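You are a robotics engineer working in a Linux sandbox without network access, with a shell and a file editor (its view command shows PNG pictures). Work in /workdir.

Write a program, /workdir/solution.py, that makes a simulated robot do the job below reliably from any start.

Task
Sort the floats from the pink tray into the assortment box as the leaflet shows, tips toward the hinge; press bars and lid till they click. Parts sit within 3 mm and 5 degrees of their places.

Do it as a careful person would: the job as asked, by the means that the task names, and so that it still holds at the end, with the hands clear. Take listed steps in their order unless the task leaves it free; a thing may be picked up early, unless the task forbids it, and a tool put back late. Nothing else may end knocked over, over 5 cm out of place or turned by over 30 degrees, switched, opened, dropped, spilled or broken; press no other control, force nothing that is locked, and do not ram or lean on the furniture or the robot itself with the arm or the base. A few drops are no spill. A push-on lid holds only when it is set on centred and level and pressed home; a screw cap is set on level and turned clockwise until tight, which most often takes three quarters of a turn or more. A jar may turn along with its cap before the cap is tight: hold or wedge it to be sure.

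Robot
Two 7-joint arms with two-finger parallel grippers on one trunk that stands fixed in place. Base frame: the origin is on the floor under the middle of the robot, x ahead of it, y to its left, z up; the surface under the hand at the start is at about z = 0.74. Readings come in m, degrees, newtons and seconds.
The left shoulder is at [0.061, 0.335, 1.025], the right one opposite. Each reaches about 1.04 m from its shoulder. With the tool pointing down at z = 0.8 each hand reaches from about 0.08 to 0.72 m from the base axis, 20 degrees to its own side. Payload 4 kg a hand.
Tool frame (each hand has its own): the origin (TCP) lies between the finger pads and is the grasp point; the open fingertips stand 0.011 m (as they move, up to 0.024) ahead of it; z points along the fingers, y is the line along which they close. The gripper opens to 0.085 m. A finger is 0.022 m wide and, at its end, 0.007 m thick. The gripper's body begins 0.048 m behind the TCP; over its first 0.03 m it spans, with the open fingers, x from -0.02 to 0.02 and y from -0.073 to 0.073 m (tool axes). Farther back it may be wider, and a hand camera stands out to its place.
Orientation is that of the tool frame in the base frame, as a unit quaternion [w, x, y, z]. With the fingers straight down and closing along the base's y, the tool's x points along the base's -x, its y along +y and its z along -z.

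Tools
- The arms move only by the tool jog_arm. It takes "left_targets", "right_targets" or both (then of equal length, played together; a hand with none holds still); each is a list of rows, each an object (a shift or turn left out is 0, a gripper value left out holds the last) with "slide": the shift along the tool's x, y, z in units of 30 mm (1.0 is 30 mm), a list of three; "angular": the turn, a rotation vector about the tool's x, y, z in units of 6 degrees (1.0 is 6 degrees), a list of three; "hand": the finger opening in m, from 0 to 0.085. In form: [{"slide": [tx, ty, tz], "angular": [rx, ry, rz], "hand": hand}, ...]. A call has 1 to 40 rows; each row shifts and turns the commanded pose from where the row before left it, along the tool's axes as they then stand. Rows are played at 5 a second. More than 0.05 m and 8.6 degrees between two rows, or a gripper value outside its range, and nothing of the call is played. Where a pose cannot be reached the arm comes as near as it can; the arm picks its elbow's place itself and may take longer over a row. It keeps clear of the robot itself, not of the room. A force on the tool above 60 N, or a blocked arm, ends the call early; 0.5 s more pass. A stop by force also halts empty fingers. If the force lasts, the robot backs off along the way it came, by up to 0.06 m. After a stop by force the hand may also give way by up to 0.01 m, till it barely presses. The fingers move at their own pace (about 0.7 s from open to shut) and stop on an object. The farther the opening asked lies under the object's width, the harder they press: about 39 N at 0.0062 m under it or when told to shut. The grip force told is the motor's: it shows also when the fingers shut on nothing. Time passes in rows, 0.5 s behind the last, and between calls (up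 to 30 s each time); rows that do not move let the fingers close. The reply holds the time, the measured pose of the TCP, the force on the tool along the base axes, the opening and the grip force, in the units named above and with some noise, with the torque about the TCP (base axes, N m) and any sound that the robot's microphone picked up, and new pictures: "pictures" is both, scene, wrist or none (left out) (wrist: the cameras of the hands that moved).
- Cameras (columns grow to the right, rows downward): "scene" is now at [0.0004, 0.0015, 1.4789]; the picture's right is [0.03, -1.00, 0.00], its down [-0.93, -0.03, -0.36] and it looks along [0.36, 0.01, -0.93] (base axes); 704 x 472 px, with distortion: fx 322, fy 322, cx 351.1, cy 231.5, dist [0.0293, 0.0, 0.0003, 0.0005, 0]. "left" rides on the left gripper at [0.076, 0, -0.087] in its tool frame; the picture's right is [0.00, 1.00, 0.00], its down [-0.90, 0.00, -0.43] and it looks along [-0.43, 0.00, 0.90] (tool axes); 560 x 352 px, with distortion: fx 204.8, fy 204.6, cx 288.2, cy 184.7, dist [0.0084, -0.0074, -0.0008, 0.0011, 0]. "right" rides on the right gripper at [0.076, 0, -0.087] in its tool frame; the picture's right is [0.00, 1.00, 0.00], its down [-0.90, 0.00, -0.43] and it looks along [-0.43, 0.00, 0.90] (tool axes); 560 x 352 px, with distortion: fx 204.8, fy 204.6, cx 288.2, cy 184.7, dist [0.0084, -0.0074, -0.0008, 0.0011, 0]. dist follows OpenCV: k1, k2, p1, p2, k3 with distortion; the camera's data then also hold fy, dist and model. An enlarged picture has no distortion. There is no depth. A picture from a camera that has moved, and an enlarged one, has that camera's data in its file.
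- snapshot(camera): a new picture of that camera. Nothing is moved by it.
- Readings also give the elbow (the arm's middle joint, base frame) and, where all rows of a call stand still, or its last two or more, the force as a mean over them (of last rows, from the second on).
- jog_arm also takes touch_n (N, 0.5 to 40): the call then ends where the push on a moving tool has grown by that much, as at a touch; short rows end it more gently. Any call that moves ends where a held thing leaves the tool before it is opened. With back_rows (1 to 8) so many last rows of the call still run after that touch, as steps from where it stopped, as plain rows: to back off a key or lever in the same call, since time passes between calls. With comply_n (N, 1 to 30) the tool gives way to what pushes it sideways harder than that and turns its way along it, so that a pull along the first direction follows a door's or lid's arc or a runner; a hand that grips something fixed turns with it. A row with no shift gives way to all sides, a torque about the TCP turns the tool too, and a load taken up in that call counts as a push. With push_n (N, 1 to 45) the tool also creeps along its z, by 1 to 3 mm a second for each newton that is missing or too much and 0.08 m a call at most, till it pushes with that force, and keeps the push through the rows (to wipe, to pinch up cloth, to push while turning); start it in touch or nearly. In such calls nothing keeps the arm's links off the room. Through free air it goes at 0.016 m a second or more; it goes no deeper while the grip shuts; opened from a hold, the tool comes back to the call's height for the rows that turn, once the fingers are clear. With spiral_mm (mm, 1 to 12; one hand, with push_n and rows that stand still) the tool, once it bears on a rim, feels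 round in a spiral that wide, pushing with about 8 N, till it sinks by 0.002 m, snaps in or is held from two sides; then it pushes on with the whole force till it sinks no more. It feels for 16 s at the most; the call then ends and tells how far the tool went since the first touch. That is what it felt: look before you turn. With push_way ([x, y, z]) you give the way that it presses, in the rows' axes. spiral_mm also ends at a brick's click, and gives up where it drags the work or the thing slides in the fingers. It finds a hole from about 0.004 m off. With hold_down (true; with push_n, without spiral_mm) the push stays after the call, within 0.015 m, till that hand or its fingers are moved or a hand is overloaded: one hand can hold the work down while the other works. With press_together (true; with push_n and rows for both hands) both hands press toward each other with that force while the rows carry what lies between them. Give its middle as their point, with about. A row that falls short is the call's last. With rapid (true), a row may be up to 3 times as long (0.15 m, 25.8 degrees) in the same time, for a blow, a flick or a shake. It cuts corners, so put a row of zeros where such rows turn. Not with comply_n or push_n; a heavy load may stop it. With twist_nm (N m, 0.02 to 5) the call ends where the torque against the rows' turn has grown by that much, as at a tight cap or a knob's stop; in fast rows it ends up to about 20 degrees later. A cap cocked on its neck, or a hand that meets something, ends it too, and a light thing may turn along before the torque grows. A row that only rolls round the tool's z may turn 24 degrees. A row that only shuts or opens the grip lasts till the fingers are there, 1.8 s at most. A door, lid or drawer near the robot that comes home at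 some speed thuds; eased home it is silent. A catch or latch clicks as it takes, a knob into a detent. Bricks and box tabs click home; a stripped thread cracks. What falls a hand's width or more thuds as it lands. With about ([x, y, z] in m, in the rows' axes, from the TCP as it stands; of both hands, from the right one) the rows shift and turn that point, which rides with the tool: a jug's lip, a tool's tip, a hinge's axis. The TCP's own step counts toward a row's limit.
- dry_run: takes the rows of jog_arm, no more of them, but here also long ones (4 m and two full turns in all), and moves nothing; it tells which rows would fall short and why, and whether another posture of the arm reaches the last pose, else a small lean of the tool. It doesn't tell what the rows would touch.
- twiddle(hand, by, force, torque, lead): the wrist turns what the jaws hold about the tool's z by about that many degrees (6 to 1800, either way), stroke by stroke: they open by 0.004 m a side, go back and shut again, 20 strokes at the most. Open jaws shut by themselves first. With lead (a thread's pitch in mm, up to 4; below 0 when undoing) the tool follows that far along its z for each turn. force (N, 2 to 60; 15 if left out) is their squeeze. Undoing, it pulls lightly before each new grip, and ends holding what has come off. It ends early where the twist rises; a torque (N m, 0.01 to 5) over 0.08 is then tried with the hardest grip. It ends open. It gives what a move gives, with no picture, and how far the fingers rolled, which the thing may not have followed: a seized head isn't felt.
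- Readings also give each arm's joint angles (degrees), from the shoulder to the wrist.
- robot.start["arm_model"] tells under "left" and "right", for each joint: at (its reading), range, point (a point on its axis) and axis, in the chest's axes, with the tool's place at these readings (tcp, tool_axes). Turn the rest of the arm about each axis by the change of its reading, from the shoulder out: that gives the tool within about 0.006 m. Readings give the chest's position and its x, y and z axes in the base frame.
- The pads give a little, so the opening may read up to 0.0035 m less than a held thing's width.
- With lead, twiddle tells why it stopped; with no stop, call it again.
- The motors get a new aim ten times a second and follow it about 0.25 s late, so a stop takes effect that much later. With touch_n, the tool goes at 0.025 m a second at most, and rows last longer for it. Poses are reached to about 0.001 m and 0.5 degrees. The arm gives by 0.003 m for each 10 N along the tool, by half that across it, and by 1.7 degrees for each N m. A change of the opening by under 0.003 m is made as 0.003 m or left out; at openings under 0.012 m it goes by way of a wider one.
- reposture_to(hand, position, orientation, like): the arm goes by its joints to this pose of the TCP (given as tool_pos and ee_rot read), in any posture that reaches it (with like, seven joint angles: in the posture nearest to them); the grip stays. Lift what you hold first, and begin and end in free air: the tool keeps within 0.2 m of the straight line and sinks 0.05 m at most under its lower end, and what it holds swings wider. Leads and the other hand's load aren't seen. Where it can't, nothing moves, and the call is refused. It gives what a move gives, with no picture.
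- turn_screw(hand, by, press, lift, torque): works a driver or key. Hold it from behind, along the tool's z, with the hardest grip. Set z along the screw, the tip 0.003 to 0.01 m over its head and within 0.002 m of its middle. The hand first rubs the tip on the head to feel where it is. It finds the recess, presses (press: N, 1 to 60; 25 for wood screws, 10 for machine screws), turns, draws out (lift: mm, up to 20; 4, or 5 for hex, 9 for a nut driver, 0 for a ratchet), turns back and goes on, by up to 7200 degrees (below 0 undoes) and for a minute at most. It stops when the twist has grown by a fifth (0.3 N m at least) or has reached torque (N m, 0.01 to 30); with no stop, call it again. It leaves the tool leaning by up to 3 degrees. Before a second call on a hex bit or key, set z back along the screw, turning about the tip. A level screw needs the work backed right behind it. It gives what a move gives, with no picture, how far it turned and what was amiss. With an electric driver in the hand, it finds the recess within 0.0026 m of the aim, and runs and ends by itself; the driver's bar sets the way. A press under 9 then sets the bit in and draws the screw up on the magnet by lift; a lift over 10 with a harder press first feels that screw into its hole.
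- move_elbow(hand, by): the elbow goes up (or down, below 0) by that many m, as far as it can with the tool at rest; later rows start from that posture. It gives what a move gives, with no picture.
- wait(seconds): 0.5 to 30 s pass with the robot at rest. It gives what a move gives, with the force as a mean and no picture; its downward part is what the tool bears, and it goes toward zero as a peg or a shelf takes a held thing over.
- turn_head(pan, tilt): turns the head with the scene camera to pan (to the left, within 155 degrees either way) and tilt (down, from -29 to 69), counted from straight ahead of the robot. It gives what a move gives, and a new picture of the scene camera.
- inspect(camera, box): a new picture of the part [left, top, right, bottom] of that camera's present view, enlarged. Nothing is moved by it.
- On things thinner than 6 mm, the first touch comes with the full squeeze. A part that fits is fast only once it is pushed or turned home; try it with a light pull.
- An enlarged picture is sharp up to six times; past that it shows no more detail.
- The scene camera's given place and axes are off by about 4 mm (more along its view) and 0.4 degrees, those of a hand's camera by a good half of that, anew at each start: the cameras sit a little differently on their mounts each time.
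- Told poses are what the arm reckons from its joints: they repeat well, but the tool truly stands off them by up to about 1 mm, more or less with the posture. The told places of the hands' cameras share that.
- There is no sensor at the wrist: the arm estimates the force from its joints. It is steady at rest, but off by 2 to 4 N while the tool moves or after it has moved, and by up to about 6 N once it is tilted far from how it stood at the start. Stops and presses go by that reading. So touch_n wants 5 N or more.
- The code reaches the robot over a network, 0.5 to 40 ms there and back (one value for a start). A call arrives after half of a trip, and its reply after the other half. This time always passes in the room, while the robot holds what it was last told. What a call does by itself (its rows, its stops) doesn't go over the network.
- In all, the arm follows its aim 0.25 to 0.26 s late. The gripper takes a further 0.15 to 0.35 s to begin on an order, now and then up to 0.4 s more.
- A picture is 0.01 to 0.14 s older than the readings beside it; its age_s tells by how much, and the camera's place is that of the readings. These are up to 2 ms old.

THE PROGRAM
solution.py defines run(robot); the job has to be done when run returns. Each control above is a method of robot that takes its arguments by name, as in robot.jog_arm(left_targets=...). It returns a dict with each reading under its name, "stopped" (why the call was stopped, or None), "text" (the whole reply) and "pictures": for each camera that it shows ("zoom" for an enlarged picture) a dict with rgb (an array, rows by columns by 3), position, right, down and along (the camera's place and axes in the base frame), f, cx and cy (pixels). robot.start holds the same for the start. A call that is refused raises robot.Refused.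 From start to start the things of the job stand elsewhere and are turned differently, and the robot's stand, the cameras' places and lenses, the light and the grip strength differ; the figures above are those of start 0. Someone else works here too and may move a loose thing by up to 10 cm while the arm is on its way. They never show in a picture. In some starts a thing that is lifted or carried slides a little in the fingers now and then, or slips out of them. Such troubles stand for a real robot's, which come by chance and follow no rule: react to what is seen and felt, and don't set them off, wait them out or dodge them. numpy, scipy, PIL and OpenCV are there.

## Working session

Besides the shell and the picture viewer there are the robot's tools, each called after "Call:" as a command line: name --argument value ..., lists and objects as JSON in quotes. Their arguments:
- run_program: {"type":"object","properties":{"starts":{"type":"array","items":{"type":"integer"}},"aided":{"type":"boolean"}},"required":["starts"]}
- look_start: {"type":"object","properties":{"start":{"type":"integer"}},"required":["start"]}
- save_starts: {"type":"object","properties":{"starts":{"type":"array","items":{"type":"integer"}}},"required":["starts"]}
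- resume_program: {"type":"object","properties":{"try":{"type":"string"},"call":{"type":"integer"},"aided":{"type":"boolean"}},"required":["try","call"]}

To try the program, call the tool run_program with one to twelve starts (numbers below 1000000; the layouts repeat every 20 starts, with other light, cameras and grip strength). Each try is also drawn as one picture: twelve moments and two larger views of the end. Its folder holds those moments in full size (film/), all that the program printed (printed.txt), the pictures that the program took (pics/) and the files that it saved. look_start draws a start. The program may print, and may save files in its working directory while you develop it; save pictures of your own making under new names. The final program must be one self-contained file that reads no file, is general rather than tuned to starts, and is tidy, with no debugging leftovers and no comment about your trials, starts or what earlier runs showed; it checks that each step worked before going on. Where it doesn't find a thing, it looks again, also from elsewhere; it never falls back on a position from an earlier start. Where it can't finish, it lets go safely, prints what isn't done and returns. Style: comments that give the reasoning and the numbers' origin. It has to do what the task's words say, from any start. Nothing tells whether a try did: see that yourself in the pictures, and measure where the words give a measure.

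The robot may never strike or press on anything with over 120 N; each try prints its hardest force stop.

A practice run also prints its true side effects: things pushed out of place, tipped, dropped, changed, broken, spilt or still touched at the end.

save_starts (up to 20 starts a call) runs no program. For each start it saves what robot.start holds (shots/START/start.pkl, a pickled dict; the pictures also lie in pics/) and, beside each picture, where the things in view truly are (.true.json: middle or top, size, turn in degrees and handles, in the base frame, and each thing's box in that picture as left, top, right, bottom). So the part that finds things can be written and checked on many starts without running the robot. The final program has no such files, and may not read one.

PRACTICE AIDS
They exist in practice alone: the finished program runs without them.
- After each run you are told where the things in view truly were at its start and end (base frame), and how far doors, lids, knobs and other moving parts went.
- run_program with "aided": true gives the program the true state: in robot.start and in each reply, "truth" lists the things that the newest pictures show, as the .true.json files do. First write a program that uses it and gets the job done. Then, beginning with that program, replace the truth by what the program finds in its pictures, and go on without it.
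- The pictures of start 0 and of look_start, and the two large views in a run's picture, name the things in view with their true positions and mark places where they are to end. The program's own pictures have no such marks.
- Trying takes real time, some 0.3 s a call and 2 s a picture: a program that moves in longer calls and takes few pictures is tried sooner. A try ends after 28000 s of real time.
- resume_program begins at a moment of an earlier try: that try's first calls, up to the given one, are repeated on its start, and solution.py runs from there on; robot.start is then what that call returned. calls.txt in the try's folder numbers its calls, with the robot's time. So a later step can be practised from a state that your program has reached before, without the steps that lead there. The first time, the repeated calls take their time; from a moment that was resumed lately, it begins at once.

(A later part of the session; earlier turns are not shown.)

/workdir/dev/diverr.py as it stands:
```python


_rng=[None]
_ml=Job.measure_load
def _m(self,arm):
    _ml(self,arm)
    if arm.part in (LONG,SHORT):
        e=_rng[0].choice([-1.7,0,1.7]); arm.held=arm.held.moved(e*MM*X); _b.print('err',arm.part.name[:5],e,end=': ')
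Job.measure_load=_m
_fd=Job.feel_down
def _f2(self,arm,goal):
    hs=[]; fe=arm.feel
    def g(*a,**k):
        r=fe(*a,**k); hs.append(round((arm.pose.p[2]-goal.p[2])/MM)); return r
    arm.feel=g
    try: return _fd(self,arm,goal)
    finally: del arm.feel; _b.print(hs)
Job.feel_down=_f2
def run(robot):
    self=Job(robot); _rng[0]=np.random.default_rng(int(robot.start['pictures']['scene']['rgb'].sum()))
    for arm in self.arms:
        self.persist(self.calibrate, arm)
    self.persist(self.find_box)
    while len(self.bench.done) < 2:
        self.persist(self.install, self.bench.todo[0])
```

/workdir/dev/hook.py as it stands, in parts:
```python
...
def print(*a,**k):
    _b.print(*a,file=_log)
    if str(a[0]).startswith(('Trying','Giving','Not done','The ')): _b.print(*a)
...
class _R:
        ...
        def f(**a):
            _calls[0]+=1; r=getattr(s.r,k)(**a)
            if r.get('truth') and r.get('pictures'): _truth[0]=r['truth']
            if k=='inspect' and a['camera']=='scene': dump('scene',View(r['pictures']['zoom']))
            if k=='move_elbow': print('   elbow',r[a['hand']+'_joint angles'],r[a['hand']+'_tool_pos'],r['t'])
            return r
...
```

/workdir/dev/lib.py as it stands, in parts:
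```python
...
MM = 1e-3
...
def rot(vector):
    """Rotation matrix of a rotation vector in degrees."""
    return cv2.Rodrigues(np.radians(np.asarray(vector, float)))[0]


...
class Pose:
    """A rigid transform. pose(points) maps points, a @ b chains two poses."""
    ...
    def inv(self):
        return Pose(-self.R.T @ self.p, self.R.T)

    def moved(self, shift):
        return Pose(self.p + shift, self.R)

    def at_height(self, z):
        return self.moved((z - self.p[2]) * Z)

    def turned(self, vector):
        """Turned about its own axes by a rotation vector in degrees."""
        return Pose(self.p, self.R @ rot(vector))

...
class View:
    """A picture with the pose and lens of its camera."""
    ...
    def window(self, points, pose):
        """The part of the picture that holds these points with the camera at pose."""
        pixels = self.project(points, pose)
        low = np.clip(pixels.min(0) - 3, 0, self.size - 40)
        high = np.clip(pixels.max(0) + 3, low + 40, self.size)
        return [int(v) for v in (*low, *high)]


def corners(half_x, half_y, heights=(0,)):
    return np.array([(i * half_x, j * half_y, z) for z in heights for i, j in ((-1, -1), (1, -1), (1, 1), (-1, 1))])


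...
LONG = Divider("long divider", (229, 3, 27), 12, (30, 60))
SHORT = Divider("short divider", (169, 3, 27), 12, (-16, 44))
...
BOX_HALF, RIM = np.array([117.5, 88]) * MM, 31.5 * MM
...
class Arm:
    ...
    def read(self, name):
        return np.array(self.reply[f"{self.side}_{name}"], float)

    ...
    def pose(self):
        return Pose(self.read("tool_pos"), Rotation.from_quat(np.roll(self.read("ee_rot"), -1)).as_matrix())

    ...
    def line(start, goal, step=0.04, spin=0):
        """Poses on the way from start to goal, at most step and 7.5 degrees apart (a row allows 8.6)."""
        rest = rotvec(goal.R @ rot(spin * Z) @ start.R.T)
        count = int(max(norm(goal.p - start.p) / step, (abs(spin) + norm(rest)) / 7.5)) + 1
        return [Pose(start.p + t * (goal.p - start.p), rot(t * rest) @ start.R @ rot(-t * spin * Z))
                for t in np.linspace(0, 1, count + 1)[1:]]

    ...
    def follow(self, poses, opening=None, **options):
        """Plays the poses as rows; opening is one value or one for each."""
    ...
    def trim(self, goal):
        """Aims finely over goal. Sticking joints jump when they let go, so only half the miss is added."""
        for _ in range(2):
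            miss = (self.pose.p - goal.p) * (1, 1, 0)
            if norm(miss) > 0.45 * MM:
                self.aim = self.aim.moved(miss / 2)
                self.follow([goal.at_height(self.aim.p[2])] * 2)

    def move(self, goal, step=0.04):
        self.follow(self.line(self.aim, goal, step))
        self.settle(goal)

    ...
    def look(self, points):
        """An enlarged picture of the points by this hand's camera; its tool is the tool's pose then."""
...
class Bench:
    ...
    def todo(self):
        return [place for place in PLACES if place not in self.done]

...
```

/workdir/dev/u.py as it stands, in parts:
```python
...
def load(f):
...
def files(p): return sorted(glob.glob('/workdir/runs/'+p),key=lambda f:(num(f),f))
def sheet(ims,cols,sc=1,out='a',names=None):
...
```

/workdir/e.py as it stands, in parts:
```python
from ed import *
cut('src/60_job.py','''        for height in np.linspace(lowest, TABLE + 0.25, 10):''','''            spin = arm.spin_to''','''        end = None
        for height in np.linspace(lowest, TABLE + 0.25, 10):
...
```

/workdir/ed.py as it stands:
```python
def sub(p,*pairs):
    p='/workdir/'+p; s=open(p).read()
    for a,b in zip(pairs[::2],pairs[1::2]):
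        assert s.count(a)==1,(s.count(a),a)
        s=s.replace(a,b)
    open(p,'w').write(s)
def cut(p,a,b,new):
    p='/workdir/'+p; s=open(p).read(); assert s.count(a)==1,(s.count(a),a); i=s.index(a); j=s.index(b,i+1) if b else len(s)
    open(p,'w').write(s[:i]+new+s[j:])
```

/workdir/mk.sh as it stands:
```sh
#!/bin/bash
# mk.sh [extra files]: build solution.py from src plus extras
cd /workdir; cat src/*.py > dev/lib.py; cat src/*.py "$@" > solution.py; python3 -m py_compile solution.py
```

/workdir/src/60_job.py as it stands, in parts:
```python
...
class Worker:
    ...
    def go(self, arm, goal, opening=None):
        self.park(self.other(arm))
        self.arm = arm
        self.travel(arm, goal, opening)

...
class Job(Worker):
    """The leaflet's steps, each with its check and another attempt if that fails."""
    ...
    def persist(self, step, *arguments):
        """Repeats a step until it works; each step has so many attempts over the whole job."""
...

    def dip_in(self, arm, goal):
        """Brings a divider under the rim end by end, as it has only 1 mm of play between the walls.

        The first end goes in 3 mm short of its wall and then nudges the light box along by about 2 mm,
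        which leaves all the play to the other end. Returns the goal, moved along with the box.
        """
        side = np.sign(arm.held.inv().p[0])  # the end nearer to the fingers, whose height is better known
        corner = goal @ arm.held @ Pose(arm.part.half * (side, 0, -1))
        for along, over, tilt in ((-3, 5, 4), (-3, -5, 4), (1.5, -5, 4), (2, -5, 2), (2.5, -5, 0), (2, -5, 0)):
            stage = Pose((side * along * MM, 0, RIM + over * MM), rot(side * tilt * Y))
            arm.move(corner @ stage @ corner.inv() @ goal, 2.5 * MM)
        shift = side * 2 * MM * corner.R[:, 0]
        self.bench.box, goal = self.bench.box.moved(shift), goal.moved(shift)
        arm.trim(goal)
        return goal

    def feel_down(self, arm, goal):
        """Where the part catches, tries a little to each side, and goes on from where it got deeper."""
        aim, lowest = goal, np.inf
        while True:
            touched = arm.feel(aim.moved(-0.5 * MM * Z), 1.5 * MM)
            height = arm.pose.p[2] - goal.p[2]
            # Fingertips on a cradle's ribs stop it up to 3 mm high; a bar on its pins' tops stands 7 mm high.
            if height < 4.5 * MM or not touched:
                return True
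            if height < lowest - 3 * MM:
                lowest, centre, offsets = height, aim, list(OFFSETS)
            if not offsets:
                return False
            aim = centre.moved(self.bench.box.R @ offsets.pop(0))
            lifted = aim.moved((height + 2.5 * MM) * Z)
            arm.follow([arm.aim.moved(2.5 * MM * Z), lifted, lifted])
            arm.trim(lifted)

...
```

Call:
run_program --starts '[249,252,256,242,255,254]' --aided true

```text
start 249: the program ran to its end; ended at 113 s after 74 calls; force stops 0; side effects: none; picture: runs/055_start249/film.png
truly, at the start (base frame, m): assortment box middle [0.477, 0.037, 0.757], turned -87.0 degrees; big wooden float middle [0.614, 0.231, 0.751], turned -8.0 degrees; big wooden float middle [0.616, 0.341, 0.751], turned 12.0 degrees; big wooden float middle [0.441, 0.234, 0.751], turned -170.0 degrees; big pink float middle [0.614, 0.286, 0.75], turned 169.0 degrees; big pink float middle [0.617, 0.396, 0.75], turned -8.0 degrees; big pink float middle [0.443, 0.289, 0.75], turned 6.0 degrees; big lime float middle [0.531, 0.397, 0.751], turned 176.0 degrees; big lime float middle [0.444, 0.344, 0.751], turned 177.0 degrees; big lime float middle [0.444, 0.399, 0.751], turned -17.0 degrees; big orange float middle [0.528, 0.342, 0.753], turned -4.0 degrees; big orange float middle [0.526, 0.233, 0.753], turned -14.0 degrees; big orange float middle [0.527, 0.287, 0.753], turned 13.0 degrees; long divider middle [0.521, -0.14, 0.761], turned 0.0 degrees; short divider middle [0.521, -0.18, 0.761], turned 0.0 degrees; keeper bar middle [0.493, -0.371, 0.746], turned 108.0 degrees
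truly, at the end (base frame, m): assortment box middle [0.479, 0.036, 0.757], turned -87.0 degrees; big wooden float middle [0.614, 0.231, 0.751], turned -8.0 degrees; big wooden float middle [0.616, 0.341, 0.751], turned 12.0 degrees; big wooden float middle [0.441, 0.234, 0.751], turned -170.0 degrees; big pink float middle [0.614, 0.286, 0.75], turned 169.0 degrees; big pink float middle [0.617, 0.396, 0.75], turned -8.0 degrees; big pink float middle [0.443, 0.289, 0.75], turned 6.0 degrees; big lime float middle [0.531, 0.397, 0.751], turned 176.0 degrees; big lime float middle [0.444, 0.344, 0.751], turned 177.0 degrees; big lime float middle [0.444, 0.399, 0.751], turned -17.0 degrees; big orange float middle [0.528, 0.342, 0.753], turned -4.0 degrees; big orange float middle [0.526, 0.233, 0.753], turned -14.0 degrees; big orange float middle [0.527, 0.287, 0.753], turned 13.0 degrees; long divider middle [0.48, 0.036, 0.756], turned 93.0 degrees; short divider middle [0.48, 0.036, 0.756], turned 3.0 degrees; keeper bar middle [0.493, -0.371, 0.746], turned 108.0 degrees
err long  1.7: [0]
err short 0.0: [0]

start 252: the program ran to its end; ended at 117 s after 74 calls; force stops 0; side effects: none; picture: runs/055_start252/film.png
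truly, at the start (base frame, m): assortment box middle [0.453, -0.001, 0.757], turned -88.0 degrees; big wooden float middle [0.573, 0.183, 0.751], turned -7.0 degrees; big wooden float middle [0.573, 0.293, 0.751], turned 13.0 degrees; big wooden float middle [0.4, 0.183, 0.751], turned -169.0 degrees; big pink float middle [0.573, 0.238, 0.75], turned 170.0 degrees; big pink float middle [0.573, 0.348, 0.75], turned -7.0 degrees; big pink float middle [0.401, 0.238, 0.75], turned 7.0 degrees; big lime float middle [0.488, 0.348, 0.751], turned 177.0 degrees; big lime float middle [0.402, 0.293, 0.751], turned 178.0 degrees; big lime float middle [0.4, 0.348, 0.751], turned -16.0 degrees; big orange float middle [0.485, 0.293, 0.753], turned -3.0 degrees; big orange float middle [0.485, 0.183, 0.753], turned -13.0 degrees; big orange float middle [0.485, 0.237, 0.753], turned 14.0 degrees; long divider middle [0.472, -0.195, 0.761], turned 0.0 degrees; short divider middle [0.472, -0.235, 0.761], turned 0.0 degrees; keeper bar middle [0.459, -0.415, 0.746], turned -163.0 degrees
truly, at the end (base frame, m): assortment box middle [0.452, -0.004, 0.757], turned -89.0 degrees; big wooden float middle [0.573, 0.183, 0.751], turned -7.0 degrees; big wooden float middle [0.573, 0.293, 0.751], turned 13.0 degrees; big wooden float middle [0.4, 0.183, 0.751], turned -169.0 degrees; big pink float middle [0.573, 0.238, 0.75], turned 170.0 degrees; big pink float middle [0.573, 0.348, 0.75], turned -7.0 degrees; big pink float middle [0.401, 0.238, 0.75], turned 7.0 degrees; big lime float middle [0.488, 0.348, 0.751], turned 177.0 degrees; big lime float middle [0.402, 0.293, 0.751], turned 178.0 degrees; big lime float middle [0.4, 0.348, 0.751], turned -16.0 degrees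; big orange float middle [0.485, 0.293, 0.753], turned -3.0 degrees; big orange float middle [0.485, 0.183, 0.753], turned -13.0 degrees; big orange float middle [0.485, 0.237, 0.753], turned 14.0 degrees; long divider middle [0.453, -0.003, 0.756], turned 91.0 degrees; short divider middle [0.453, -0.003, 0.756], turned 1.0 degrees; keeper bar middle [0.459, -0.415, 0.746], turned -163.0 degrees
err long  0.0: [8, 0]
err short -1.7: [0]

start 256: the program ran to its end; ended at 125 s after 89 calls; force stops 0; side effects: none; picture: runs/055_start256/film.png
truly, at the start (base frame, m): assortment box middle [0.43, 0.029, 0.757], turned -83.0 degrees; big wooden float middle [0.573, 0.232, 0.751], turned -7.0 degrees; big wooden float middle [0.573, 0.343, 0.751], turned 13.0 degrees; big wooden float middle [0.401, 0.232, 0.751], turned -169.0 degrees; big pink float middle [0.573, 0.288, 0.75], turned 170.0 degrees; big pink float middle [0.573, 0.397, 0.75], turned -7.0 degrees; big pink float middle [0.401, 0.288, 0.75], turned 7.0 degrees; big lime float middle [0.488, 0.397, 0.751], turned 177.0 degrees; big lime float middle [0.402, 0.342, 0.751], turned 178.0 degrees; big lime float middle [0.4, 0.398, 0.751], turned -16.0 degrees; big orange float middle [0.501, 0.339, 0.753], turned -106.0 degrees; big orange float middle [0.485, 0.233, 0.753], turned -13.0 degrees; big orange float middle [0.485, 0.287, 0.753], turned 14.0 degrees; long divider middle [0.472, -0.145, 0.761], turned 0.0 degrees; short divider middle [0.472, -0.185, 0.761], turned 0.0 degrees; keeper bar middle [0.449, -0.35, 0.746], turned -169.0 degrees
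truly, at the end (base frame, m): assortment box middle [0.433, 0.032, 0.757], turned -83.0 degrees; big wooden float middle [0.573, 0.232, 0.751], turned -7.0 degrees; big wooden float middle [0.573, 0.343, 0.751], turned 13.0 degrees; big wooden float middle [0.401, 0.232, 0.751], turned -169.0 degrees; big pink float middle [0.573, 0.288, 0.75], turned 170.0 degrees; big pink float middle [0.573, 0.397, 0.75], turned -7.0 degrees; big pink float middle [0.401, 0.288, 0.75], turned 7.0 degrees; big lime float middle [0.488, 0.397, 0.751], turned 177.0 degrees; big lime float middle [0.402, 0.342, 0.751], turned 178.0 degrees; big lime float middle [0.4, 0.398, 0.751], turned -16.0 degrees; big orange float middle [0.501, 0.339, 0.753], turned -106.0 degrees; big orange float middle [0.485, 0.233, 0.753], turned -13.0 degrees; big orange float middle [0.485, 0.287, 0.753], turned 14.0 degrees; long divider middle [0.433, 0.032, 0.756], turned -83.0 degrees; short divider middle [0.433, 0.032, 0.756], turned 7.0 degrees; keeper bar middle [0.449, -0.35, 0.746], turned -169.0 degrees
err long  0.0: [8, 2]
err short 1.7: [13, 13, 13, 13, 0]

start 242: the program ran to its end; ended at 179 s after 121 calls; force stops 0; side effects: none; picture: runs/055_start242/film.png
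truly, at the start (base frame, m): assortment box middle [0.472, 0.11, 0.757], turned 9.0 degrees; big wooden float middle [0.573, 0.282, 0.751], turned -7.0 degrees; big wooden float middle [0.573, 0.393, 0.751], turned 13.0 degrees; big wooden float middle [0.401, 0.282, 0.751], turned -169.0 degrees; big pink float middle [0.573, 0.338, 0.75], turned 170.0 degrees; big pink float middle [0.573, 0.447, 0.75], turned -7.0 degrees; big pink float middle [0.401, 0.338, 0.75], turned 7.0 degrees; big lime float middle [0.488, 0.447, 0.751], turned 177.0 degrees; big lime float middle [0.402, 0.392, 0.751], turned 178.0 degrees; big lime float middle [0.4, 0.448, 0.751], turned -16.0 degrees; big orange float middle [0.485, 0.393, 0.753], turned -3.0 degrees; big orange float middle [0.485, 0.283, 0.753], turned -13.0 degrees; big orange float middle [0.485, 0.337, 0.753], turned 14.0 degrees; long divider middle [0.472, -0.095, 0.761], turned 0.0 degrees; short divider middle [0.472, -0.135, 0.761], turned 0.0 degrees; keeper bar middle [0.417, -0.394, 0.746], turned 83.0 degrees
truly, at the end (base frame, m): assortment box middle [0.475, 0.114, 0.757], turned 8.0 degrees; big wooden float middle [0.573, 0.282, 0.751], turned -7.0 degrees; big wooden float middle [0.573, 0.393, 0.751], turned 13.0 degrees; big wooden float middle [0.401, 0.282, 0.751], turned -169.0 degrees; big pink float middle [0.573, 0.338, 0.75], turned 170.0 degrees; big pink float middle [0.573, 0.447, 0.75], turned -7.0 degrees; big pink float middle [0.401, 0.338, 0.75], turned 7.0 degrees; big lime float middle [0.488, 0.447, 0.751], turned 177.0 degrees; big lime float middle [0.402, 0.392, 0.751], turned 178.0 degrees; big lime float middle [0.4, 0.448, 0.751], turned -16.0 degrees; big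 orange float middle [0.485, 0.393, 0.753], turned -3.0 degrees; big orange float middle [0.485, 0.283, 0.753], turned -13.0 degrees; big orange float middle [0.485, 0.337, 0.753], turned 14.0 degrees; long divider middle [0.474, 0.115, 0.756], turned -172.0 degrees; short divider middle [0.475, 0.115, 0.757], turned 98.0 degrees; keeper bar middle [0.35, -0.247, 0.754], turned -42.0 degrees
err long  0.0: [13, 14, 13, 10, 9, 9, 8, 7, 7, 6, 9, 4]
err short 0.0: [1]

start 255: the program ran to its end; ended at 128 s after 83 calls; force stops 0; side effects: none; picture: runs/055_start255/film.png
truly, at the start (base frame, m): assortment box middle [0.536, -0.013, 0.757], turned -17.0 degrees; big wooden float middle [0.623, 0.182, 0.751], turned -7.0 degrees; big wooden float middle [0.623, 0.293, 0.751], turned 13.0 degrees; big wooden float middle [0.451, 0.182, 0.751], turned -169.0 degrees; big pink float middle [0.623, 0.238, 0.75], turned 170.0 degrees; big pink float middle [0.623, 0.347, 0.75], turned -7.0 degrees; big pink float middle [0.451, 0.238, 0.75], turned 7.0 degrees; big lime float middle [0.538, 0.347, 0.751], turned 177.0 degrees; big lime float middle [0.452, 0.292, 0.751], turned 178.0 degrees; big lime float middle [0.45, 0.348, 0.751], turned -16.0 degrees; big orange float middle [0.504, 0.286, 0.753], turned 85.0 degrees; big orange float middle [0.535, 0.183, 0.753], turned -13.0 degrees; big orange float middle [0.535, 0.237, 0.753], turned 14.0 degrees; long divider middle [0.522, -0.195, 0.761], turned 0.0 degrees; short divider middle [0.522, -0.235, 0.761], turned 0.0 degrees; keeper bar middle [0.528, -0.392, 0.75], turned -161.0 degrees
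truly, at the end (base frame, m): assortment box middle [0.534, -0.009, 0.757], turned -17.0 degrees; big wooden float middle [0.623, 0.182, 0.751], turned -7.0 degrees; big wooden float middle [0.623, 0.293, 0.751], turned 13.0 degrees; big wooden float middle [0.451, 0.182, 0.751], turned -169.0 degrees; big pink float middle [0.623, 0.238, 0.75], turned 170.0 degrees; big pink float middle [0.623, 0.347, 0.75], turned -7.0 degrees; big pink float middle [0.451, 0.238, 0.75], turned 7.0 degrees; big lime float middle [0.538, 0.347, 0.751], turned 177.0 degrees; big lime float middle [0.452, 0.292, 0.751], turned 178.0 degrees; big lime float middle [0.45, 0.348, 0.751], turned -16.0 degrees; big orange float middle [0.504, 0.286, 0.753], turned 85.0 degrees; big orange float middle [0.535, 0.183, 0.753], turned -13.0 degrees; big orange float middle [0.535, 0.237, 0.753], turned 14.0 degrees; long divider middle [0.534, -0.008, 0.756], turned -17.0 degrees; short divider middle [0.534, -0.009, 0.756], turned 73.0 degrees; keeper bar middle [0.529, -0.393, 0.75], turned -162.0 degrees
err long  0.0: [1]
err short 1.7: [13, 13, 13, 13, 0]

start 254: the program ran to its end; ended at 126 s after 84 calls; force stops 0; side effects: none; picture: runs/055_start254/film.png
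truly, at the start (base frame, m): assortment box middle [0.331, 0.045, 0.757], turned -89.0 degrees; big wooden float middle [0.473, 0.232, 0.751], turned -7.0 degrees; big wooden float middle [0.473, 0.343, 0.751], turned 13.0 degrees; big wooden float middle [0.301, 0.232, 0.751], turned -169.0 degrees; big pink float middle [0.473, 0.288, 0.75], turned 170.0 degrees; big pink float middle [0.473, 0.397, 0.75], turned -7.0 degrees; big pink float middle [0.301, 0.288, 0.75], turned 7.0 degrees; big lime float middle [0.388, 0.397, 0.751], turned 177.0 degrees; big lime float middle [0.302, 0.342, 0.751], turned 178.0 degrees; big lime float middle [0.3, 0.398, 0.751], turned -16.0 degrees; big orange float middle [0.385, 0.343, 0.753], turned -3.0 degrees; big orange float middle [0.385, 0.233, 0.753], turned -13.0 degrees; big orange float middle [0.385, 0.287, 0.753], turned 14.0 degrees; long divider middle [0.372, -0.145, 0.761], turned 0.0 degrees; short divider middle [0.372, -0.185, 0.761], turned 0.0 degrees; keeper bar middle [0.261, -0.353, 0.746], turned 161.0 degrees
truly, at the end (base frame, m): assortment box middle [0.336, 0.043, 0.757], turned -89.0 degrees; big wooden float middle [0.473, 0.232, 0.751], turned -7.0 degrees; big wooden float middle [0.473, 0.343, 0.751], turned 13.0 degrees; big wooden float middle [0.301, 0.232, 0.751], turned -169.0 degrees; big pink float middle [0.473, 0.288, 0.75], turned 170.0 degrees; big pink float middle [0.473, 0.397, 0.75], turned -7.0 degrees; big pink float middle [0.301, 0.288, 0.75], turned 7.0 degrees; big lime float middle [0.388, 0.397, 0.751], turned 177.0 degrees; big lime float middle [0.302, 0.342, 0.751], turned 178.0 degrees; big lime float middle [0.3, 0.398, 0.751], turned -16.0 degrees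; big orange float middle [0.385, 0.343, 0.753], turned -3.0 degrees; big orange float middle [0.385, 0.233, 0.753], turned -13.0 degrees; big orange float middle [0.385, 0.287, 0.753], turned 14.0 degrees; long divider middle [0.336, 0.043, 0.756], turned 91.0 degrees; short divider middle [0.336, 0.044, 0.756], turned 1.0 degrees; keeper bar middle [0.261, -0.353, 0.746], turned 161.0 degrees
err long  0.0: [9, 1]
err short 1.7: [0]
```

```bash
cd /workdir && sed -n '/- insert  0/,/== install 1/p' runs/055_start242/log.txt | cut -c1-170 | grep -v "view v" | awk '!/jog#/ || /touch_n/ || n++<12' | sed "s/{'touch_n': 6}//; s/(right hand): touch//"; echo; sed -n '/- insert  0/,/== install 1/p' runs/055_start252/log.txt | cut -c1-170 | grep -v "view v"| sed "s/{'touch_n': 6}//; s/(right hand): touch//" | head -20; echo;  sed -n '/- insert  1/,$p' runs/055_start256/log.txt | cut -c1-170 | grep -v "view v"| sed "s/{'touch_n': 6}//; s/(right hand): touch//" | head -30
```

```text
 - insert  0 long divider #26 real 42
   elbow [17.0, 37.5, -21.5, 102.8, 18.8, 43.3, 131.6] [0.443, -0.0945, 0.823] 49.5
   jog#28 r 1  t50 [442.7 -94.3 848. ] y180 w2.9 g31 F [ 1.   1.1 -0.5] j [ 16  35 -23 132]  
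   jog#29 r 25  t56 [501.8 116.4 828.9] y9 w2.9 g31 F [ 0.6  1.2 -0.5] j [ 54  55  22 -25]  
  fit_box box (471.6 111.3 742.8|0.0 0.0 8.6) 2.32 err [ -0.4   1.3 -14.2] -0
  load (-29.9 0.0 25.8|-180.0 -0.0 -0.4) change (-0.3 -0.0 -0.0|0.0 0.1 -0.0)
   jog#32 r 1  t57 [502.5 116.1 828.7] y9 w2.9 g31 F [ 0.4  1.3 -1. ] j [ 54  55  22 -25]  
   jog#33 r 2  t58 [502.3 115.5 825.6] y8 w2.9 g31 F [2.  1.5 0. ] j [ 52  57  20 -25]  
   jog#34 r 2  t58 [502.3 115.3 825.2] y8 w2.9 g31 F [1.4 0.7 0.3] j [ 52  57  20 -25]  
   jog#35 r 5  t60 [502.1 115.8 814.4] y8 w2.9 g31 F [ 0.8  0.4 -0.4] j [ 52  58  20 -25]  
   jog#36 r 2  t61 [506.2 116.1 814.7] y8 w2.9 g31 F [-0.1  0.7  0.5] j [ 51  59  20 -25]  
   jog#37 r 2  t62 [506.1 115.9 811.8] y8 w2.9 g31 F [0.8 0.6 0. ] j [ 53  57  21 -25]  
   jog#38 r 2  t63 [506.1 115.9 812. ] y8 w2.9 g31 F [0.8 0.5 0.2] j [ 53  57  21 -25]  
   jog#39 r 2  t64 [503.9 116.2 811.1] y8 w2.9 g30 F [1.3 0.9 0.8] j [ 53  57  21 -25]  
   jog#40 r 2  t64 [503.1 116.7 810.4] y8 w2.9 g31 F [0.6 0.9 1.7] j [ 54  56  22 -24]  
   jog#41 r 2  t65 [503.1 116.6 810.3] y8 w2.9 g31 F [0.7 1.1 1.9] j [ 54  56  22 -24]  
   jog#46 r 18  t72 [502.4 115.3 795.5] y8 w2.9 g30 F [1.5 1.  1. ] j [ 54  57  22 -24] stopped in row 11  
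   jog#50 r 11  t76 [502.9 115.7 795.8] y8 w2.9 g31 F [1.9 1.3 1.4] j [ 54  57  22 -24] stopped in row 6  
   jog#52 r 12  t79 [504.3 116.3 795.3] y8 w2.9 g31 F [0.8 1.8 0.6] j [ 54  57  22 -24] stopped in row 6  
   jog#54 r 11  t82 [503.3 117.3 792.4] y8 w2.9 g31 F [0.4 0.  0. ] j [ 54  58  21 -24] stopped in row 7  
   jog#58 r 9  t86 [503.1 116.4 791.6] y8 w2.9 g30 F [0.4 0.8 0.7] j [ 54  58  21 -24] stopped in row 6  
   jog#62 r 9  t91 [504.  117.3 790.9] y8 w2.9 g31 F [ 0.4 -0.1  0.5] j [ 54  58  21 -24] stopped in row 6  
   jog#64 r 8  t94 [502.4 117.7 790.1] y8 w2.9 g31 F [0.2 1.5 0.8] j [ 54  57  21 -24] stopped in row 6  
   jog#68 r 8  t99 [502.3 116.7 789.6] y8 w2.9 g31 F [1.1 0.9 1.2] j [ 54  57  21 -24] stopped in row 6  
   jog#71 r 7  t102 [504.5 116.1 788.8] y8 w2.9 g31 F [0.8 0.9 1.4] j [ 54  58  21 -24] stopped in row 6  
   jog#73 r 7  t105 [503.7 115.7 788.7] y8 w2.9 g30 F [ 1.1  0.7 -0.1] j [ 54  57  21 -24] stopped in row 6  
   jog#77 r 7  t110 [504.5 116.1 790.8] y8 w2.9 g31 F [ 0.1  0.7 -1.1] j [ 54  57  21 -24] stopped in row 4  
   jog#80 r 8  t114 [503.9 117.4 786.4] y8 w2.9 g31 F [-0.5  1.   3. ] j [ 54  58  21 -25]  
   jog#86 r 17  t124 [473.7 112.1 793.9] y8 w0.0 g29 F [-0.1  0.6  1.5] j [ 56  54  20 -26] stopped in row 17  
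  press False -0.2
== install 1 short divider #89 real 165

 - insert  0 long divider #21 real 31
   jog#22 r 1  t34 [ 441.9 -194.9  848.2] y180 w2.9 g33 F [ 0.5 -2.6  0.4] j [ 10  29 -12 151]  
   jog#23 r 38  t42 [454.5 -32.3 828.9] y-88 w2.9 g33 F [-0.3 -2.4  1. ] j [ 69  49  56 -86]  
  fit_box box (452.9 -2.0 742.8|0.0 0.0 -88.0) 2.18 err [ -0.1  -1.  -14.2] -0
  load (-30.5 0.1 26.3|-180.0 0.1 0.2) change (-0.1 -0.1 -0.0|0.0 0.1 0.1)
   jog#26 r 1  t43 [454.3 -32.2 829.4] y-88 w2.9 g33 F [-0.3 -2.2  0.9] j [ 69  49  56 -86]  
   jog#27 r 2  t44 [454.3 -32.3 825.6] y-88 w2.9 g32 F [-1.1 -2.7 -1.2] j [ 67  47  54 -81]  
   jog#28 r 5  t46 [454.5 -33.  815.1] y-88 w2.9 g33 F [-1.1 -1.7  1.2] j [ 66  48  53 -81]  
   jog#29 r 2  t46 [454.4 -36.2 815.1] y-88 w2.9 g33 F [0.9 0.  0.7] j [ 66  48  54 -80]  
   jog#30 r 2  t47 [454.2 -36.2 811.7] y-88 w2.9 g33 F [ 0.2 -2.2  1.9] j [ 67  50  55 -81]  
   jog#31 r 2  t48 [454.1 -35.3 809. ] y-89 w2.9 g33 F [ 0.  -0.8  0.6] j [ 69  51  55 -84]  
   jog#32 r 1  t49 [454.1 -34.  809.2] y-89 w2.9 g33 F [ 0.4 -1.5 -1.1] j [ 69  51  55 -84]  
   jog#33 r 2  t50 [454.1 -34.1 809.3] y-89 w2.9 g33 F [ 0.5 -1.5 -1.1] j [ 69  51  55 -84]  
   jog#34 r 18  t53 [454.1 -34.3 791. ] y-89 w2.9 g33 F [-1.1 -1.9  0.6] j [ 68  53  54 -83] stopped in row 14  
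   jog#35 r 3  t54 [454.2 -34.3 794.1] y-89 w2.9 g32 F [ 0.2 -0.6 -2.4] j [ 68  52  54 -83]  
   jog#36 r 2  t55 [453.2 -35.4 793.8] y-89 w2.9 g33 F [ 0.4 -0.4 -1.4] j [ 68  52  54 -83]  
   jog#37 r 2  t56 [453.2 -34.2 793.6] y-89 w2.9 g33 F [-2.2 -1.4  0.1] j [ 68  52  54 -83]  
   jog#38 r 8  t58 [453.4 -34.8 782.4] y-89 w2.9 g33 F [-1.1 -1.3  2.5] j [ 68  53  53 -83]  
   jog#39 r 1  t60 [453.4 -34.8 782.4] y-89 w6.4 g0 F [-1.2 -1.3  2.4] j [ 68  53  53 -83]  
   jog#40 r 5  t61 [453.5 -35.4 817.4] y-89 w6.4 g0 F [-1.  -1.5 -2.7] j [ 69  50  55 -85]  

 - insert  1 short divider #55 real 92
   jog#56 r 1  t82 [ 489.5 -185.1  848.2] y180 w2.7 g32 F [-0.1  1.5 -2.2] j [  8  34 -14 151]  
   jog#57 r 8  t84 [447.8  33.9 829.1] y-173 w2.7 g33 F [-0.5  0.4  0.9] j [ 34  43 -13 134]  
  fit_box box (429.4 31.0 742.8|0.0 0.0 -83.4) 4.00 err [  0.4  -0.  -14.2] -0
  load (17.1 0.1 25.6|-180.0 -0.1 -1.1) change (0.3 -0.1 0.2|0.0 0.8 -0.0)
   jog#60 r 1  t85 [449.   33.8 828.5] y-173 w2.7 g32 F [-0.9  0.7 -1.9] j [ 34  44 -13 135]  
   jog#61 r 3  t86 [449.1  33.  823.4] y-173 w2.7 g33 F [-2.   0.5 -2.4] j [ 32  46 -15 137]  
   jog#62 r 5  t87 [449.2  33.  813.2] y-173 w2.7 g32 F [-0.5  1.2 -0.9] j [ 32  47 -15 137]  
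   jog#63 r 2  t88 [453.3  33.4 813.3] y-173 w2.7 g33 F [-2.9  0.8 -0.6] j [ 32  48 -15 137]  
   jog#64 r 1  t89 [452.7  33.7 811.1] y-173 w2.7 g33 F [-0.8  0.4 -2.1] j [ 33  47 -14 135]  
   jog#65 r 1  t90 [452.   33.5 809. ] y-173 w2.7 g33 F [-1.2  0.  -2.5] j [ 34  46 -13 134]  
   jog#66 r 1  t91 [450.9  33.8 808.9] y-173 w2.7 g33 F [-1.   1.  -2.7] j [ 34  46 -13 134]  
   jog#67 r 2  t92 [451.   33.7 808.9] y-173 w2.7 g33 F [-1.   0.9 -2.7] j [ 34  46 -13 134]  
   jog#68 r 2  t93 [451.2  32.6 808.8] y-173 w2.7 g33 F [-1.2  1.3 -2.5] j [ 34  46 -13 134]  
   jog#69 r 18  t96 [450.7  32.9 794.7] y-173 w2.7 g33 F [-1.   1.6  0.4] j [ 34  47 -13 134] stopped in row 12  
   jog#70 r 3  t97 [449.7  32.8 796.7] y-173 w2.7 g33 F [-1.5  2.7 -0.4] j [ 34  47 -13 134]  
   jog#71 r 11  t98 [449.8  33.2 794.7] y-173 w2.7 g33 F [-0.9  2.5  0.7] j [ 34  47 -13 134] stopped in row 6  
   jog#72 r 3  t100 [449.4  32.4 796.5] y-173 w2.7 g33 F [-1.5  2.9 -1.6] j [ 34  47 -13 134]  
   jog#73 r 2  t100 [450.6  32.4 797.6] y-173 w2.7 g33 F [-0.7  1.6 -0.9] j [ 34  47 -13 134]  
   jog#74 r 11  t102 [451.   32.4 794.8] y-173 w2.7 g33 F [-0.9  1.6  0.4] j [ 34  47 -14 134] stopped in row 5  
   jog#75 r 3  t103 [450.7  33.3 797.3] y-173 w2.7 g32 F [-1.5  1.7 -1.7] j [ 34  47 -14 134]  
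   jog#76 r 11  t105 [451.   33.5 794.8] y-173 w2.7 g33 F [-0.8  1.2 -1.1] j [ 34  47 -14 133] stopped in row 5  
   jog#77 r 3  t106 [449.8  34.1 797. ] y-173 w2.7 g33 F [-1.6  0.8 -1.3] j [ 34  47 -14 133]  
   jog#78 r 2  t107 [451.   34.1 797.1] y-173 w2.7 g32 F [-2.   1.7 -1.5] j [ 34  47 -14 133]  
   jog#79 r 2  t108 [449.7  34.  796.8] y-173 w2.7 g33 F [-2.2  1.4 -1.7] j [ 34  47 -14 133]  
   jog#80 r 11  t110 [450.1  34.1 782. ] y-173 w2.7 g33 F [-1.2  1.5  3.1] j [ 34  48 -13 133]  
   jog#81 r 1  t112 [449.8  33.9 780.4] y-173 w6.0 g0 F [-1.9  2.1  0.1] j [ 34  48 -13 133]  
   jog#82 r 5  t114 [450.9  33.8 815.7] y-173 w6.0 g0 F [-3.2  0.1 -2.7] j [ 34  45 -15 133]  
   jog#83 r 3  t115 [430.6  30.5 819.4] y-173 w0.0 g31 F [-0.3  0.2 -0.8] j [ 35  43 -15 131]  
   jog#84 r 2  t116 [430.6  30.6 819.2] y-173 w0.0 g30 F [-0.3  0.2 -0.8] j [ 35  43 -15 131]  
```

```bash
cd /workdir && python3 - <<'EOF'
s=open('dev/diverr.py').read()
s=s.replace("""        r=fe(*a,**k); hs.append(round((arm.pose.p[2]-goal.p[2])/MM)); return r
""","""        r=fe(*a,**k); hs.append(round((arm.pose.p[2]-goal.p[2])/MM))
        if hs[-1]>4 and len(hs)==1:
            part=arm.part; ends=sorted((arm.pose@arm.held)(np.array([part.half*X,-part.half*X])),key=lambda p:-(p-arm.pose.p)@arm.pose.R[:,0])
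            arm.look(np.r_[ends[0]+corners(.02,.02,(-.02,.02)),[arm.pose.p]])
            sc=View(self.robot.snapshot(camera='scene')['pictures']['scene'])
            q=[q for q in _truth[0] or [] if q['name']==part.name]; hs.append(q and (q[0]['tilt'],q[0]['foot_top_z']))
            self.robot.inspect(camera='scene',box=sc.window(ends[1]+corners(.03,.03,(-.02,.02)),sc.pose))
        return r
""")
open('dev/diverr.py','w').write(s)
EOF
sed 's/< 2:/< 1:/' dev/diverr.py > dev/diverr1.py; ./mk.sh dev/hook.py dev/diverr1.py
```

```text
(no output)
```

Call:
run_program --starts '[252,242,254]' --aided true

```text
start 252: the program ran to its end; ended at 70 s after 51 calls; force stops 0; side effects: none; picture: runs/056_start252/film.png
truly, at the start (base frame, m): assortment box middle [0.453, -0.001, 0.757], turned -88.0 degrees; big wooden float middle [0.573, 0.183, 0.751], turned -7.0 degrees; big wooden float middle [0.573, 0.293, 0.751], turned 13.0 degrees; big wooden float middle [0.4, 0.183, 0.751], turned -169.0 degrees; big pink float middle [0.573, 0.238, 0.75], turned 170.0 degrees; big pink float middle [0.573, 0.348, 0.75], turned -7.0 degrees; big pink float middle [0.401, 0.238, 0.75], turned 7.0 degrees; big lime float middle [0.488, 0.348, 0.751], turned 177.0 degrees; big lime float middle [0.402, 0.293, 0.751], turned 178.0 degrees; big lime float middle [0.4, 0.348, 0.751], turned -16.0 degrees; big orange float middle [0.485, 0.293, 0.753], turned -3.0 degrees; big orange float middle [0.485, 0.183, 0.753], turned -13.0 degrees; big orange float middle [0.485, 0.237, 0.753], turned 14.0 degrees; long divider middle [0.472, -0.195, 0.761], turned 0.0 degrees; short divider middle [0.472, -0.235, 0.761], turned 0.0 degrees; keeper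 bar middle [0.459, -0.415, 0.746], turned -163.0 degrees
truly, at the end (base frame, m): assortment box middle [0.452, 0.0, 0.757], turned -88.0 degrees; big wooden float middle [0.573, 0.183, 0.751], turned -7.0 degrees; big wooden float middle [0.573, 0.293, 0.751], turned 13.0 degrees; big wooden float middle [0.4, 0.183, 0.751], turned -169.0 degrees; big pink float middle [0.573, 0.238, 0.75], turned 170.0 degrees; big pink float middle [0.573, 0.348, 0.75], turned -7.0 degrees; big pink float middle [0.401, 0.238, 0.75], turned 7.0 degrees; big lime float middle [0.488, 0.348, 0.751], turned 177.0 degrees; big lime float middle [0.402, 0.293, 0.751], turned 178.0 degrees; big lime float middle [0.4, 0.348, 0.751], turned -16.0 degrees; big orange float middle [0.485, 0.293, 0.753], turned -3.0 degrees; big orange float middle [0.485, 0.183, 0.753], turned -13.0 degrees; big orange float middle [0.485, 0.237, 0.753], turned 14.0 degrees; long divider middle [0.453, 0.001, 0.756], turned -88.0 degrees; short divider middle [0.472, -0.235, 0.761], turned 0.0 degrees; keeper bar middle [0.459, -0.415, 0.746], turned -163.0 degrees
err long  0.0: [7, (1, [0.749, 0.779]), 0]

start 242: the program ran to its end; ended at 74 s after 43 calls; force stops 0; side effects: none; picture: runs/056_start242/film.png
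truly, at the start (base frame, m): assortment box middle [0.472, 0.11, 0.757], turned 9.0 degrees; big wooden float middle [0.573, 0.282, 0.751], turned -7.0 degrees; big wooden float middle [0.573, 0.393, 0.751], turned 13.0 degrees; big wooden float middle [0.401, 0.282, 0.751], turned -169.0 degrees; big pink float middle [0.573, 0.338, 0.75], turned 170.0 degrees; big pink float middle [0.573, 0.447, 0.75], turned -7.0 degrees; big pink float middle [0.401, 0.338, 0.75], turned 7.0 degrees; big lime float middle [0.488, 0.447, 0.751], turned 177.0 degrees; big lime float middle [0.402, 0.392, 0.751], turned 178.0 degrees; big lime float middle [0.4, 0.448, 0.751], turned -16.0 degrees; big orange float middle [0.485, 0.393, 0.753], turned -3.0 degrees; big orange float middle [0.485, 0.283, 0.753], turned -13.0 degrees; big orange float middle [0.485, 0.337, 0.753], turned 14.0 degrees; long divider middle [0.472, -0.095, 0.761], turned 0.0 degrees; short divider middle [0.472, -0.135, 0.761], turned 0.0 degrees; keeper bar middle [0.417, -0.394, 0.746], turned 83.0 degrees
truly, at the end (base frame, m): assortment box middle [0.47, 0.11, 0.757], turned 8.0 degrees; big wooden float middle [0.573, 0.282, 0.751], turned -7.0 degrees; big wooden float middle [0.573, 0.393, 0.751], turned 13.0 degrees; big wooden float middle [0.401, 0.282, 0.751], turned -169.0 degrees; big pink float middle [0.573, 0.338, 0.75], turned 170.0 degrees; big pink float middle [0.573, 0.447, 0.75], turned -7.0 degrees; big pink float middle [0.401, 0.338, 0.75], turned 7.0 degrees; big lime float middle [0.488, 0.447, 0.751], turned 177.0 degrees; big lime float middle [0.402, 0.392, 0.751], turned 178.0 degrees; big lime float middle [0.4, 0.448, 0.751], turned -16.0 degrees; big orange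 float middle [0.485, 0.393, 0.753], turned -3.0 degrees; big orange float middle [0.485, 0.283, 0.753], turned -13.0 degrees; big orange float middle [0.485, 0.337, 0.753], turned 14.0 degrees; long divider middle [0.47, 0.11, 0.756], turned 8.0 degrees; short divider middle [0.472, -0.135, 0.761], turned 0.0 degrees; keeper bar middle [0.417, -0.394, 0.746], turned 83.0 degrees
err long  0.0: [1]

start 254: the program ran to its end; ended at 82 s after 55 calls; force stops 0; side effects: none; picture: runs/056_start254/film.png
truly, at the start (base frame, m): assortment box middle [0.331, 0.045, 0.757], turned -89.0 degrees; big wooden float middle [0.473, 0.232, 0.751], turned -7.0 degrees; big wooden float middle [0.473, 0.343, 0.751], turned 13.0 degrees; big wooden float middle [0.301, 0.232, 0.751], turned -169.0 degrees; big pink float middle [0.473, 0.288, 0.75], turned 170.0 degrees; big pink float middle [0.473, 0.397, 0.75], turned -7.0 degrees; big pink float middle [0.301, 0.288, 0.75], turned 7.0 degrees; big lime float middle [0.388, 0.397, 0.751], turned 177.0 degrees; big lime float middle [0.302, 0.342, 0.751], turned 178.0 degrees; big lime float middle [0.3, 0.398, 0.751], turned -16.0 degrees; big orange float middle [0.385, 0.343, 0.753], turned -3.0 degrees; big orange float middle [0.385, 0.233, 0.753], turned -13.0 degrees; big orange float middle [0.385, 0.287, 0.753], turned 14.0 degrees; long divider middle [0.372, -0.145, 0.761], turned 0.0 degrees; short divider middle [0.372, -0.185, 0.761], turned 0.0 degrees; keeper bar middle [0.261, -0.353, 0.746], turned 161.0 degrees
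truly, at the end (base frame, m): assortment box middle [0.331, 0.042, 0.757], turned -89.0 degrees; big wooden float middle [0.473, 0.232, 0.751], turned -7.0 degrees; big wooden float middle [0.473, 0.343, 0.751], turned 13.0 degrees; big wooden float middle [0.301, 0.232, 0.751], turned -169.0 degrees; big pink float middle [0.473, 0.288, 0.75], turned 170.0 degrees; big pink float middle [0.473, 0.397, 0.75], turned -7.0 degrees; big pink float middle [0.301, 0.288, 0.75], turned 7.0 degrees; big lime float middle [0.388, 0.397, 0.751], turned 177.0 degrees; big lime float middle [0.302, 0.342, 0.751], turned 178.0 degrees; big lime float middle [0.3, 0.398, 0.751], turned -16.0 degrees; big orange float middle [0.385, 0.343, 0.753], turned -3.0 degrees; big orange float middle [0.385, 0.233, 0.753], turned -13.0 degrees; big orange float middle [0.385, 0.287, 0.753], turned 14.0 degrees; long divider middle [0.332, 0.043, 0.756], turned 91.0 degrees; short divider middle [0.372, -0.185, 0.761], turned 0.0 degrees; keeper bar middle [0.261, -0.353, 0.746], turned 161.0 degrees
err long  0.0: [10, (0, [0.752, 0.779]), 10, 1]
```

```bash
cd /workdir/dev && python3 - <<'EOF'
from u import *
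fs=[]
for s in (252,254): fs+=files('056_start%d/v*.pkl'%s)[-2:]
sheet([load(f).rgb for f in fs],2,1,names=[f[23:] for f in fs])
EOF
```

```text
(no output)
```

View /workdir/pics/a.png

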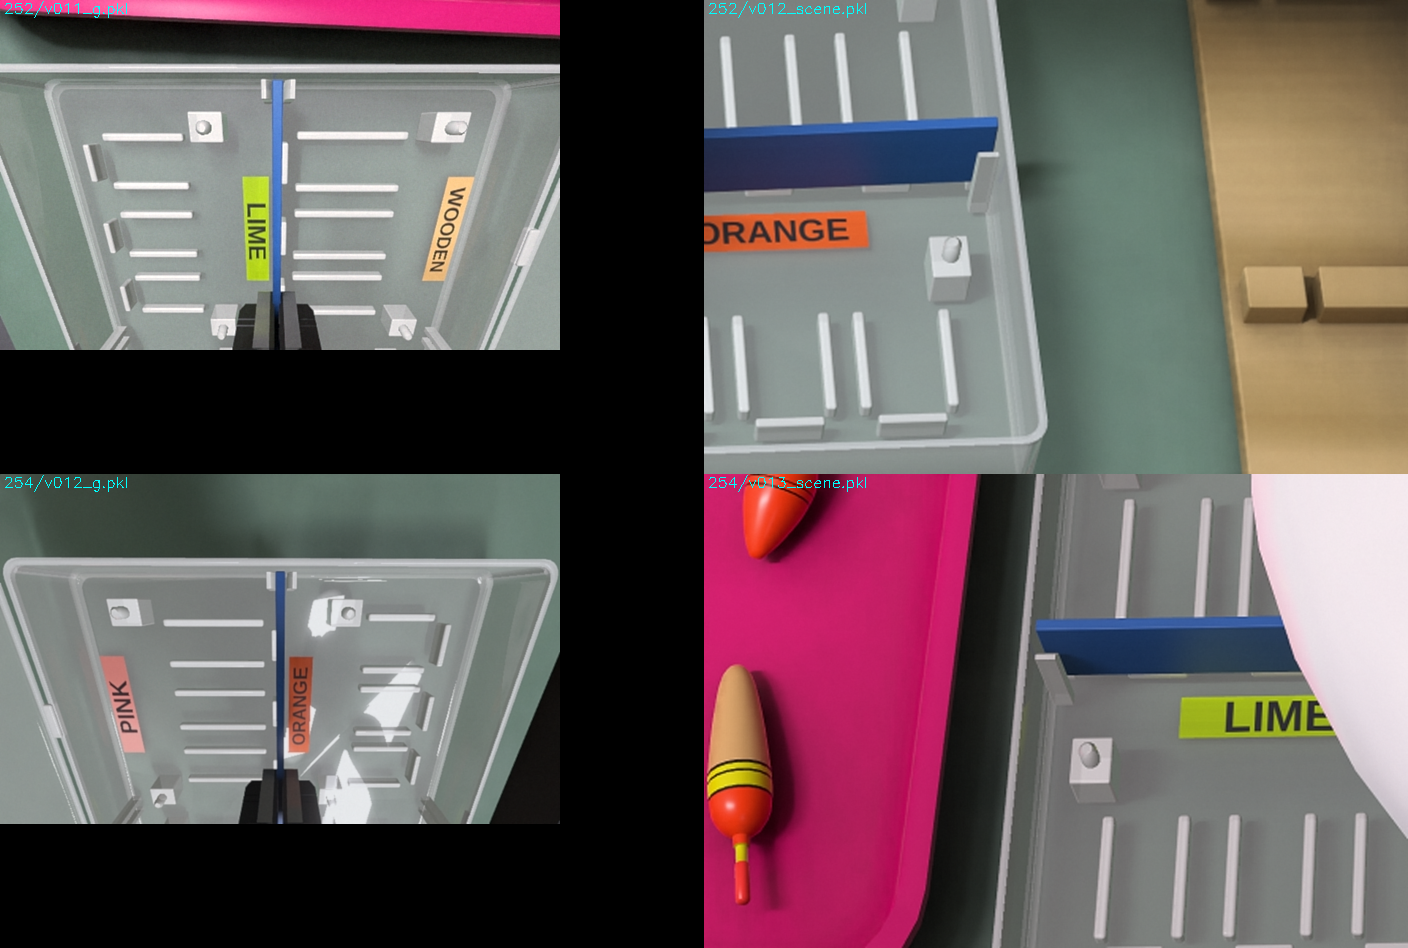

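```bash
cd /workdir && python3 - <<'EOF'
from ed import *
cut('src/60_job.py','    def dip_in(self','    def feel_down(self','''    def dip_in(self, arm, goal):
        """Brings a divider 5 mm under the rim end by end, as it has only 1 mm of play between the walls.

        The first end goes in 3 mm short of its wall and then nudges the light box along, which leaves all
        the play to the other end. Returns the goal, moved along with the box.
        """
        bench, side = self.bench, np.sign(arm.held.inv().p[0])  # the end nearer to the fingers goes first
        corner = goal @ arm.held @ Pose(arm.part.half * (side, 0, -1))
        # The first end's shift and its height over the rim, and how much higher the other end is.
        for along, over, rise in np.array([(-3, 5, 10), (-3, -5, 10), (1.5, -5, 10), (2, -5, 5), (2.5, -5, 0)]) * MM:
            stage = Pose((side * along, 0, RIM + over), rot(side * np.degrees(rise / (2 * arm.part.half[0])) * Y))
            arm.follow(arm.line(arm.aim, corner @ stage @ corner.inv() @ goal, 1.5 * MM))
        # Drawn against the front, the long divider clears the rear cradles' end stops, and the notches meet.
        shift = side * 2 * MM * corner.R[:, 0] - 1.5 * MM * bench.box.R[:, 1]
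        bench.box, goal = bench.box.moved(shift), goal.moved(shift)
        arm.follow([goal.at_height(arm.aim.p[2])] * 2)
        arm.trim(goal)
        return goal

''')
EOF
cat > dev/divdrill.py <<'EOF'


_rng=[None]; _out=[]
_ml=Job.measure_load
def _m(self,arm):
    _ml(self,arm)
    if arm.part in (LONG,SHORT):
        e=_rng[0].choice([-1.5,0,1.5]); arm.held=arm.held.moved(e*MM*X); _out.append('%s%+.1f'%(arm.part.name[0],e))
Job.measure_load=_m
_fd=Job.feel_down
class Again(Exception): pass
_left=[0]
def _f2(self,arm,goal):
    hs=[]; fe=arm.feel
    def g(*a,**k):
        r=fe(*a,**k); hs.append(round((arm.pose.p[2]-goal.p[2])/MM)); return r
    arm.feel=g
    try: r=_fd(self,arm,goal)
    finally: del arm.feel; _out.append(str(hs).replace(' ',''))
    if r and _left[0] and _sys._getframe(1).f_code.co_name=='insert':
        _left[0]-=1; arm.move(arm.aim.moved(0.055*Z),4*MM)
        self.go(arm,arm.aim.moved(np.r_[_rng[0].uniform(-.03,.0),_rng[0].uniform(-.08,0),0.02]).turned(_rng[0].uniform(-30,30)*Z))
        raise Again
    return r
Job.feel_down=_f2
def run(robot):
    self=Job(robot); _rng[0]=np.random.default_rng(int(robot.start['pictures']['scene']['rgb'].sum()))
    for arm in self.arms:
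        self.persist(self.calibrate, arm)
    self.persist(self.find_box)
    for n in (1,2):
        _left[0]=4
        while len(self.bench.done) < n:
            with suppress(Again): self.persist(self.install, self.bench.todo[0])
    _b.print(*_out)
EOF
./mk.sh dev/hook.py dev/divdrill.py
```

```text
(no output)
```

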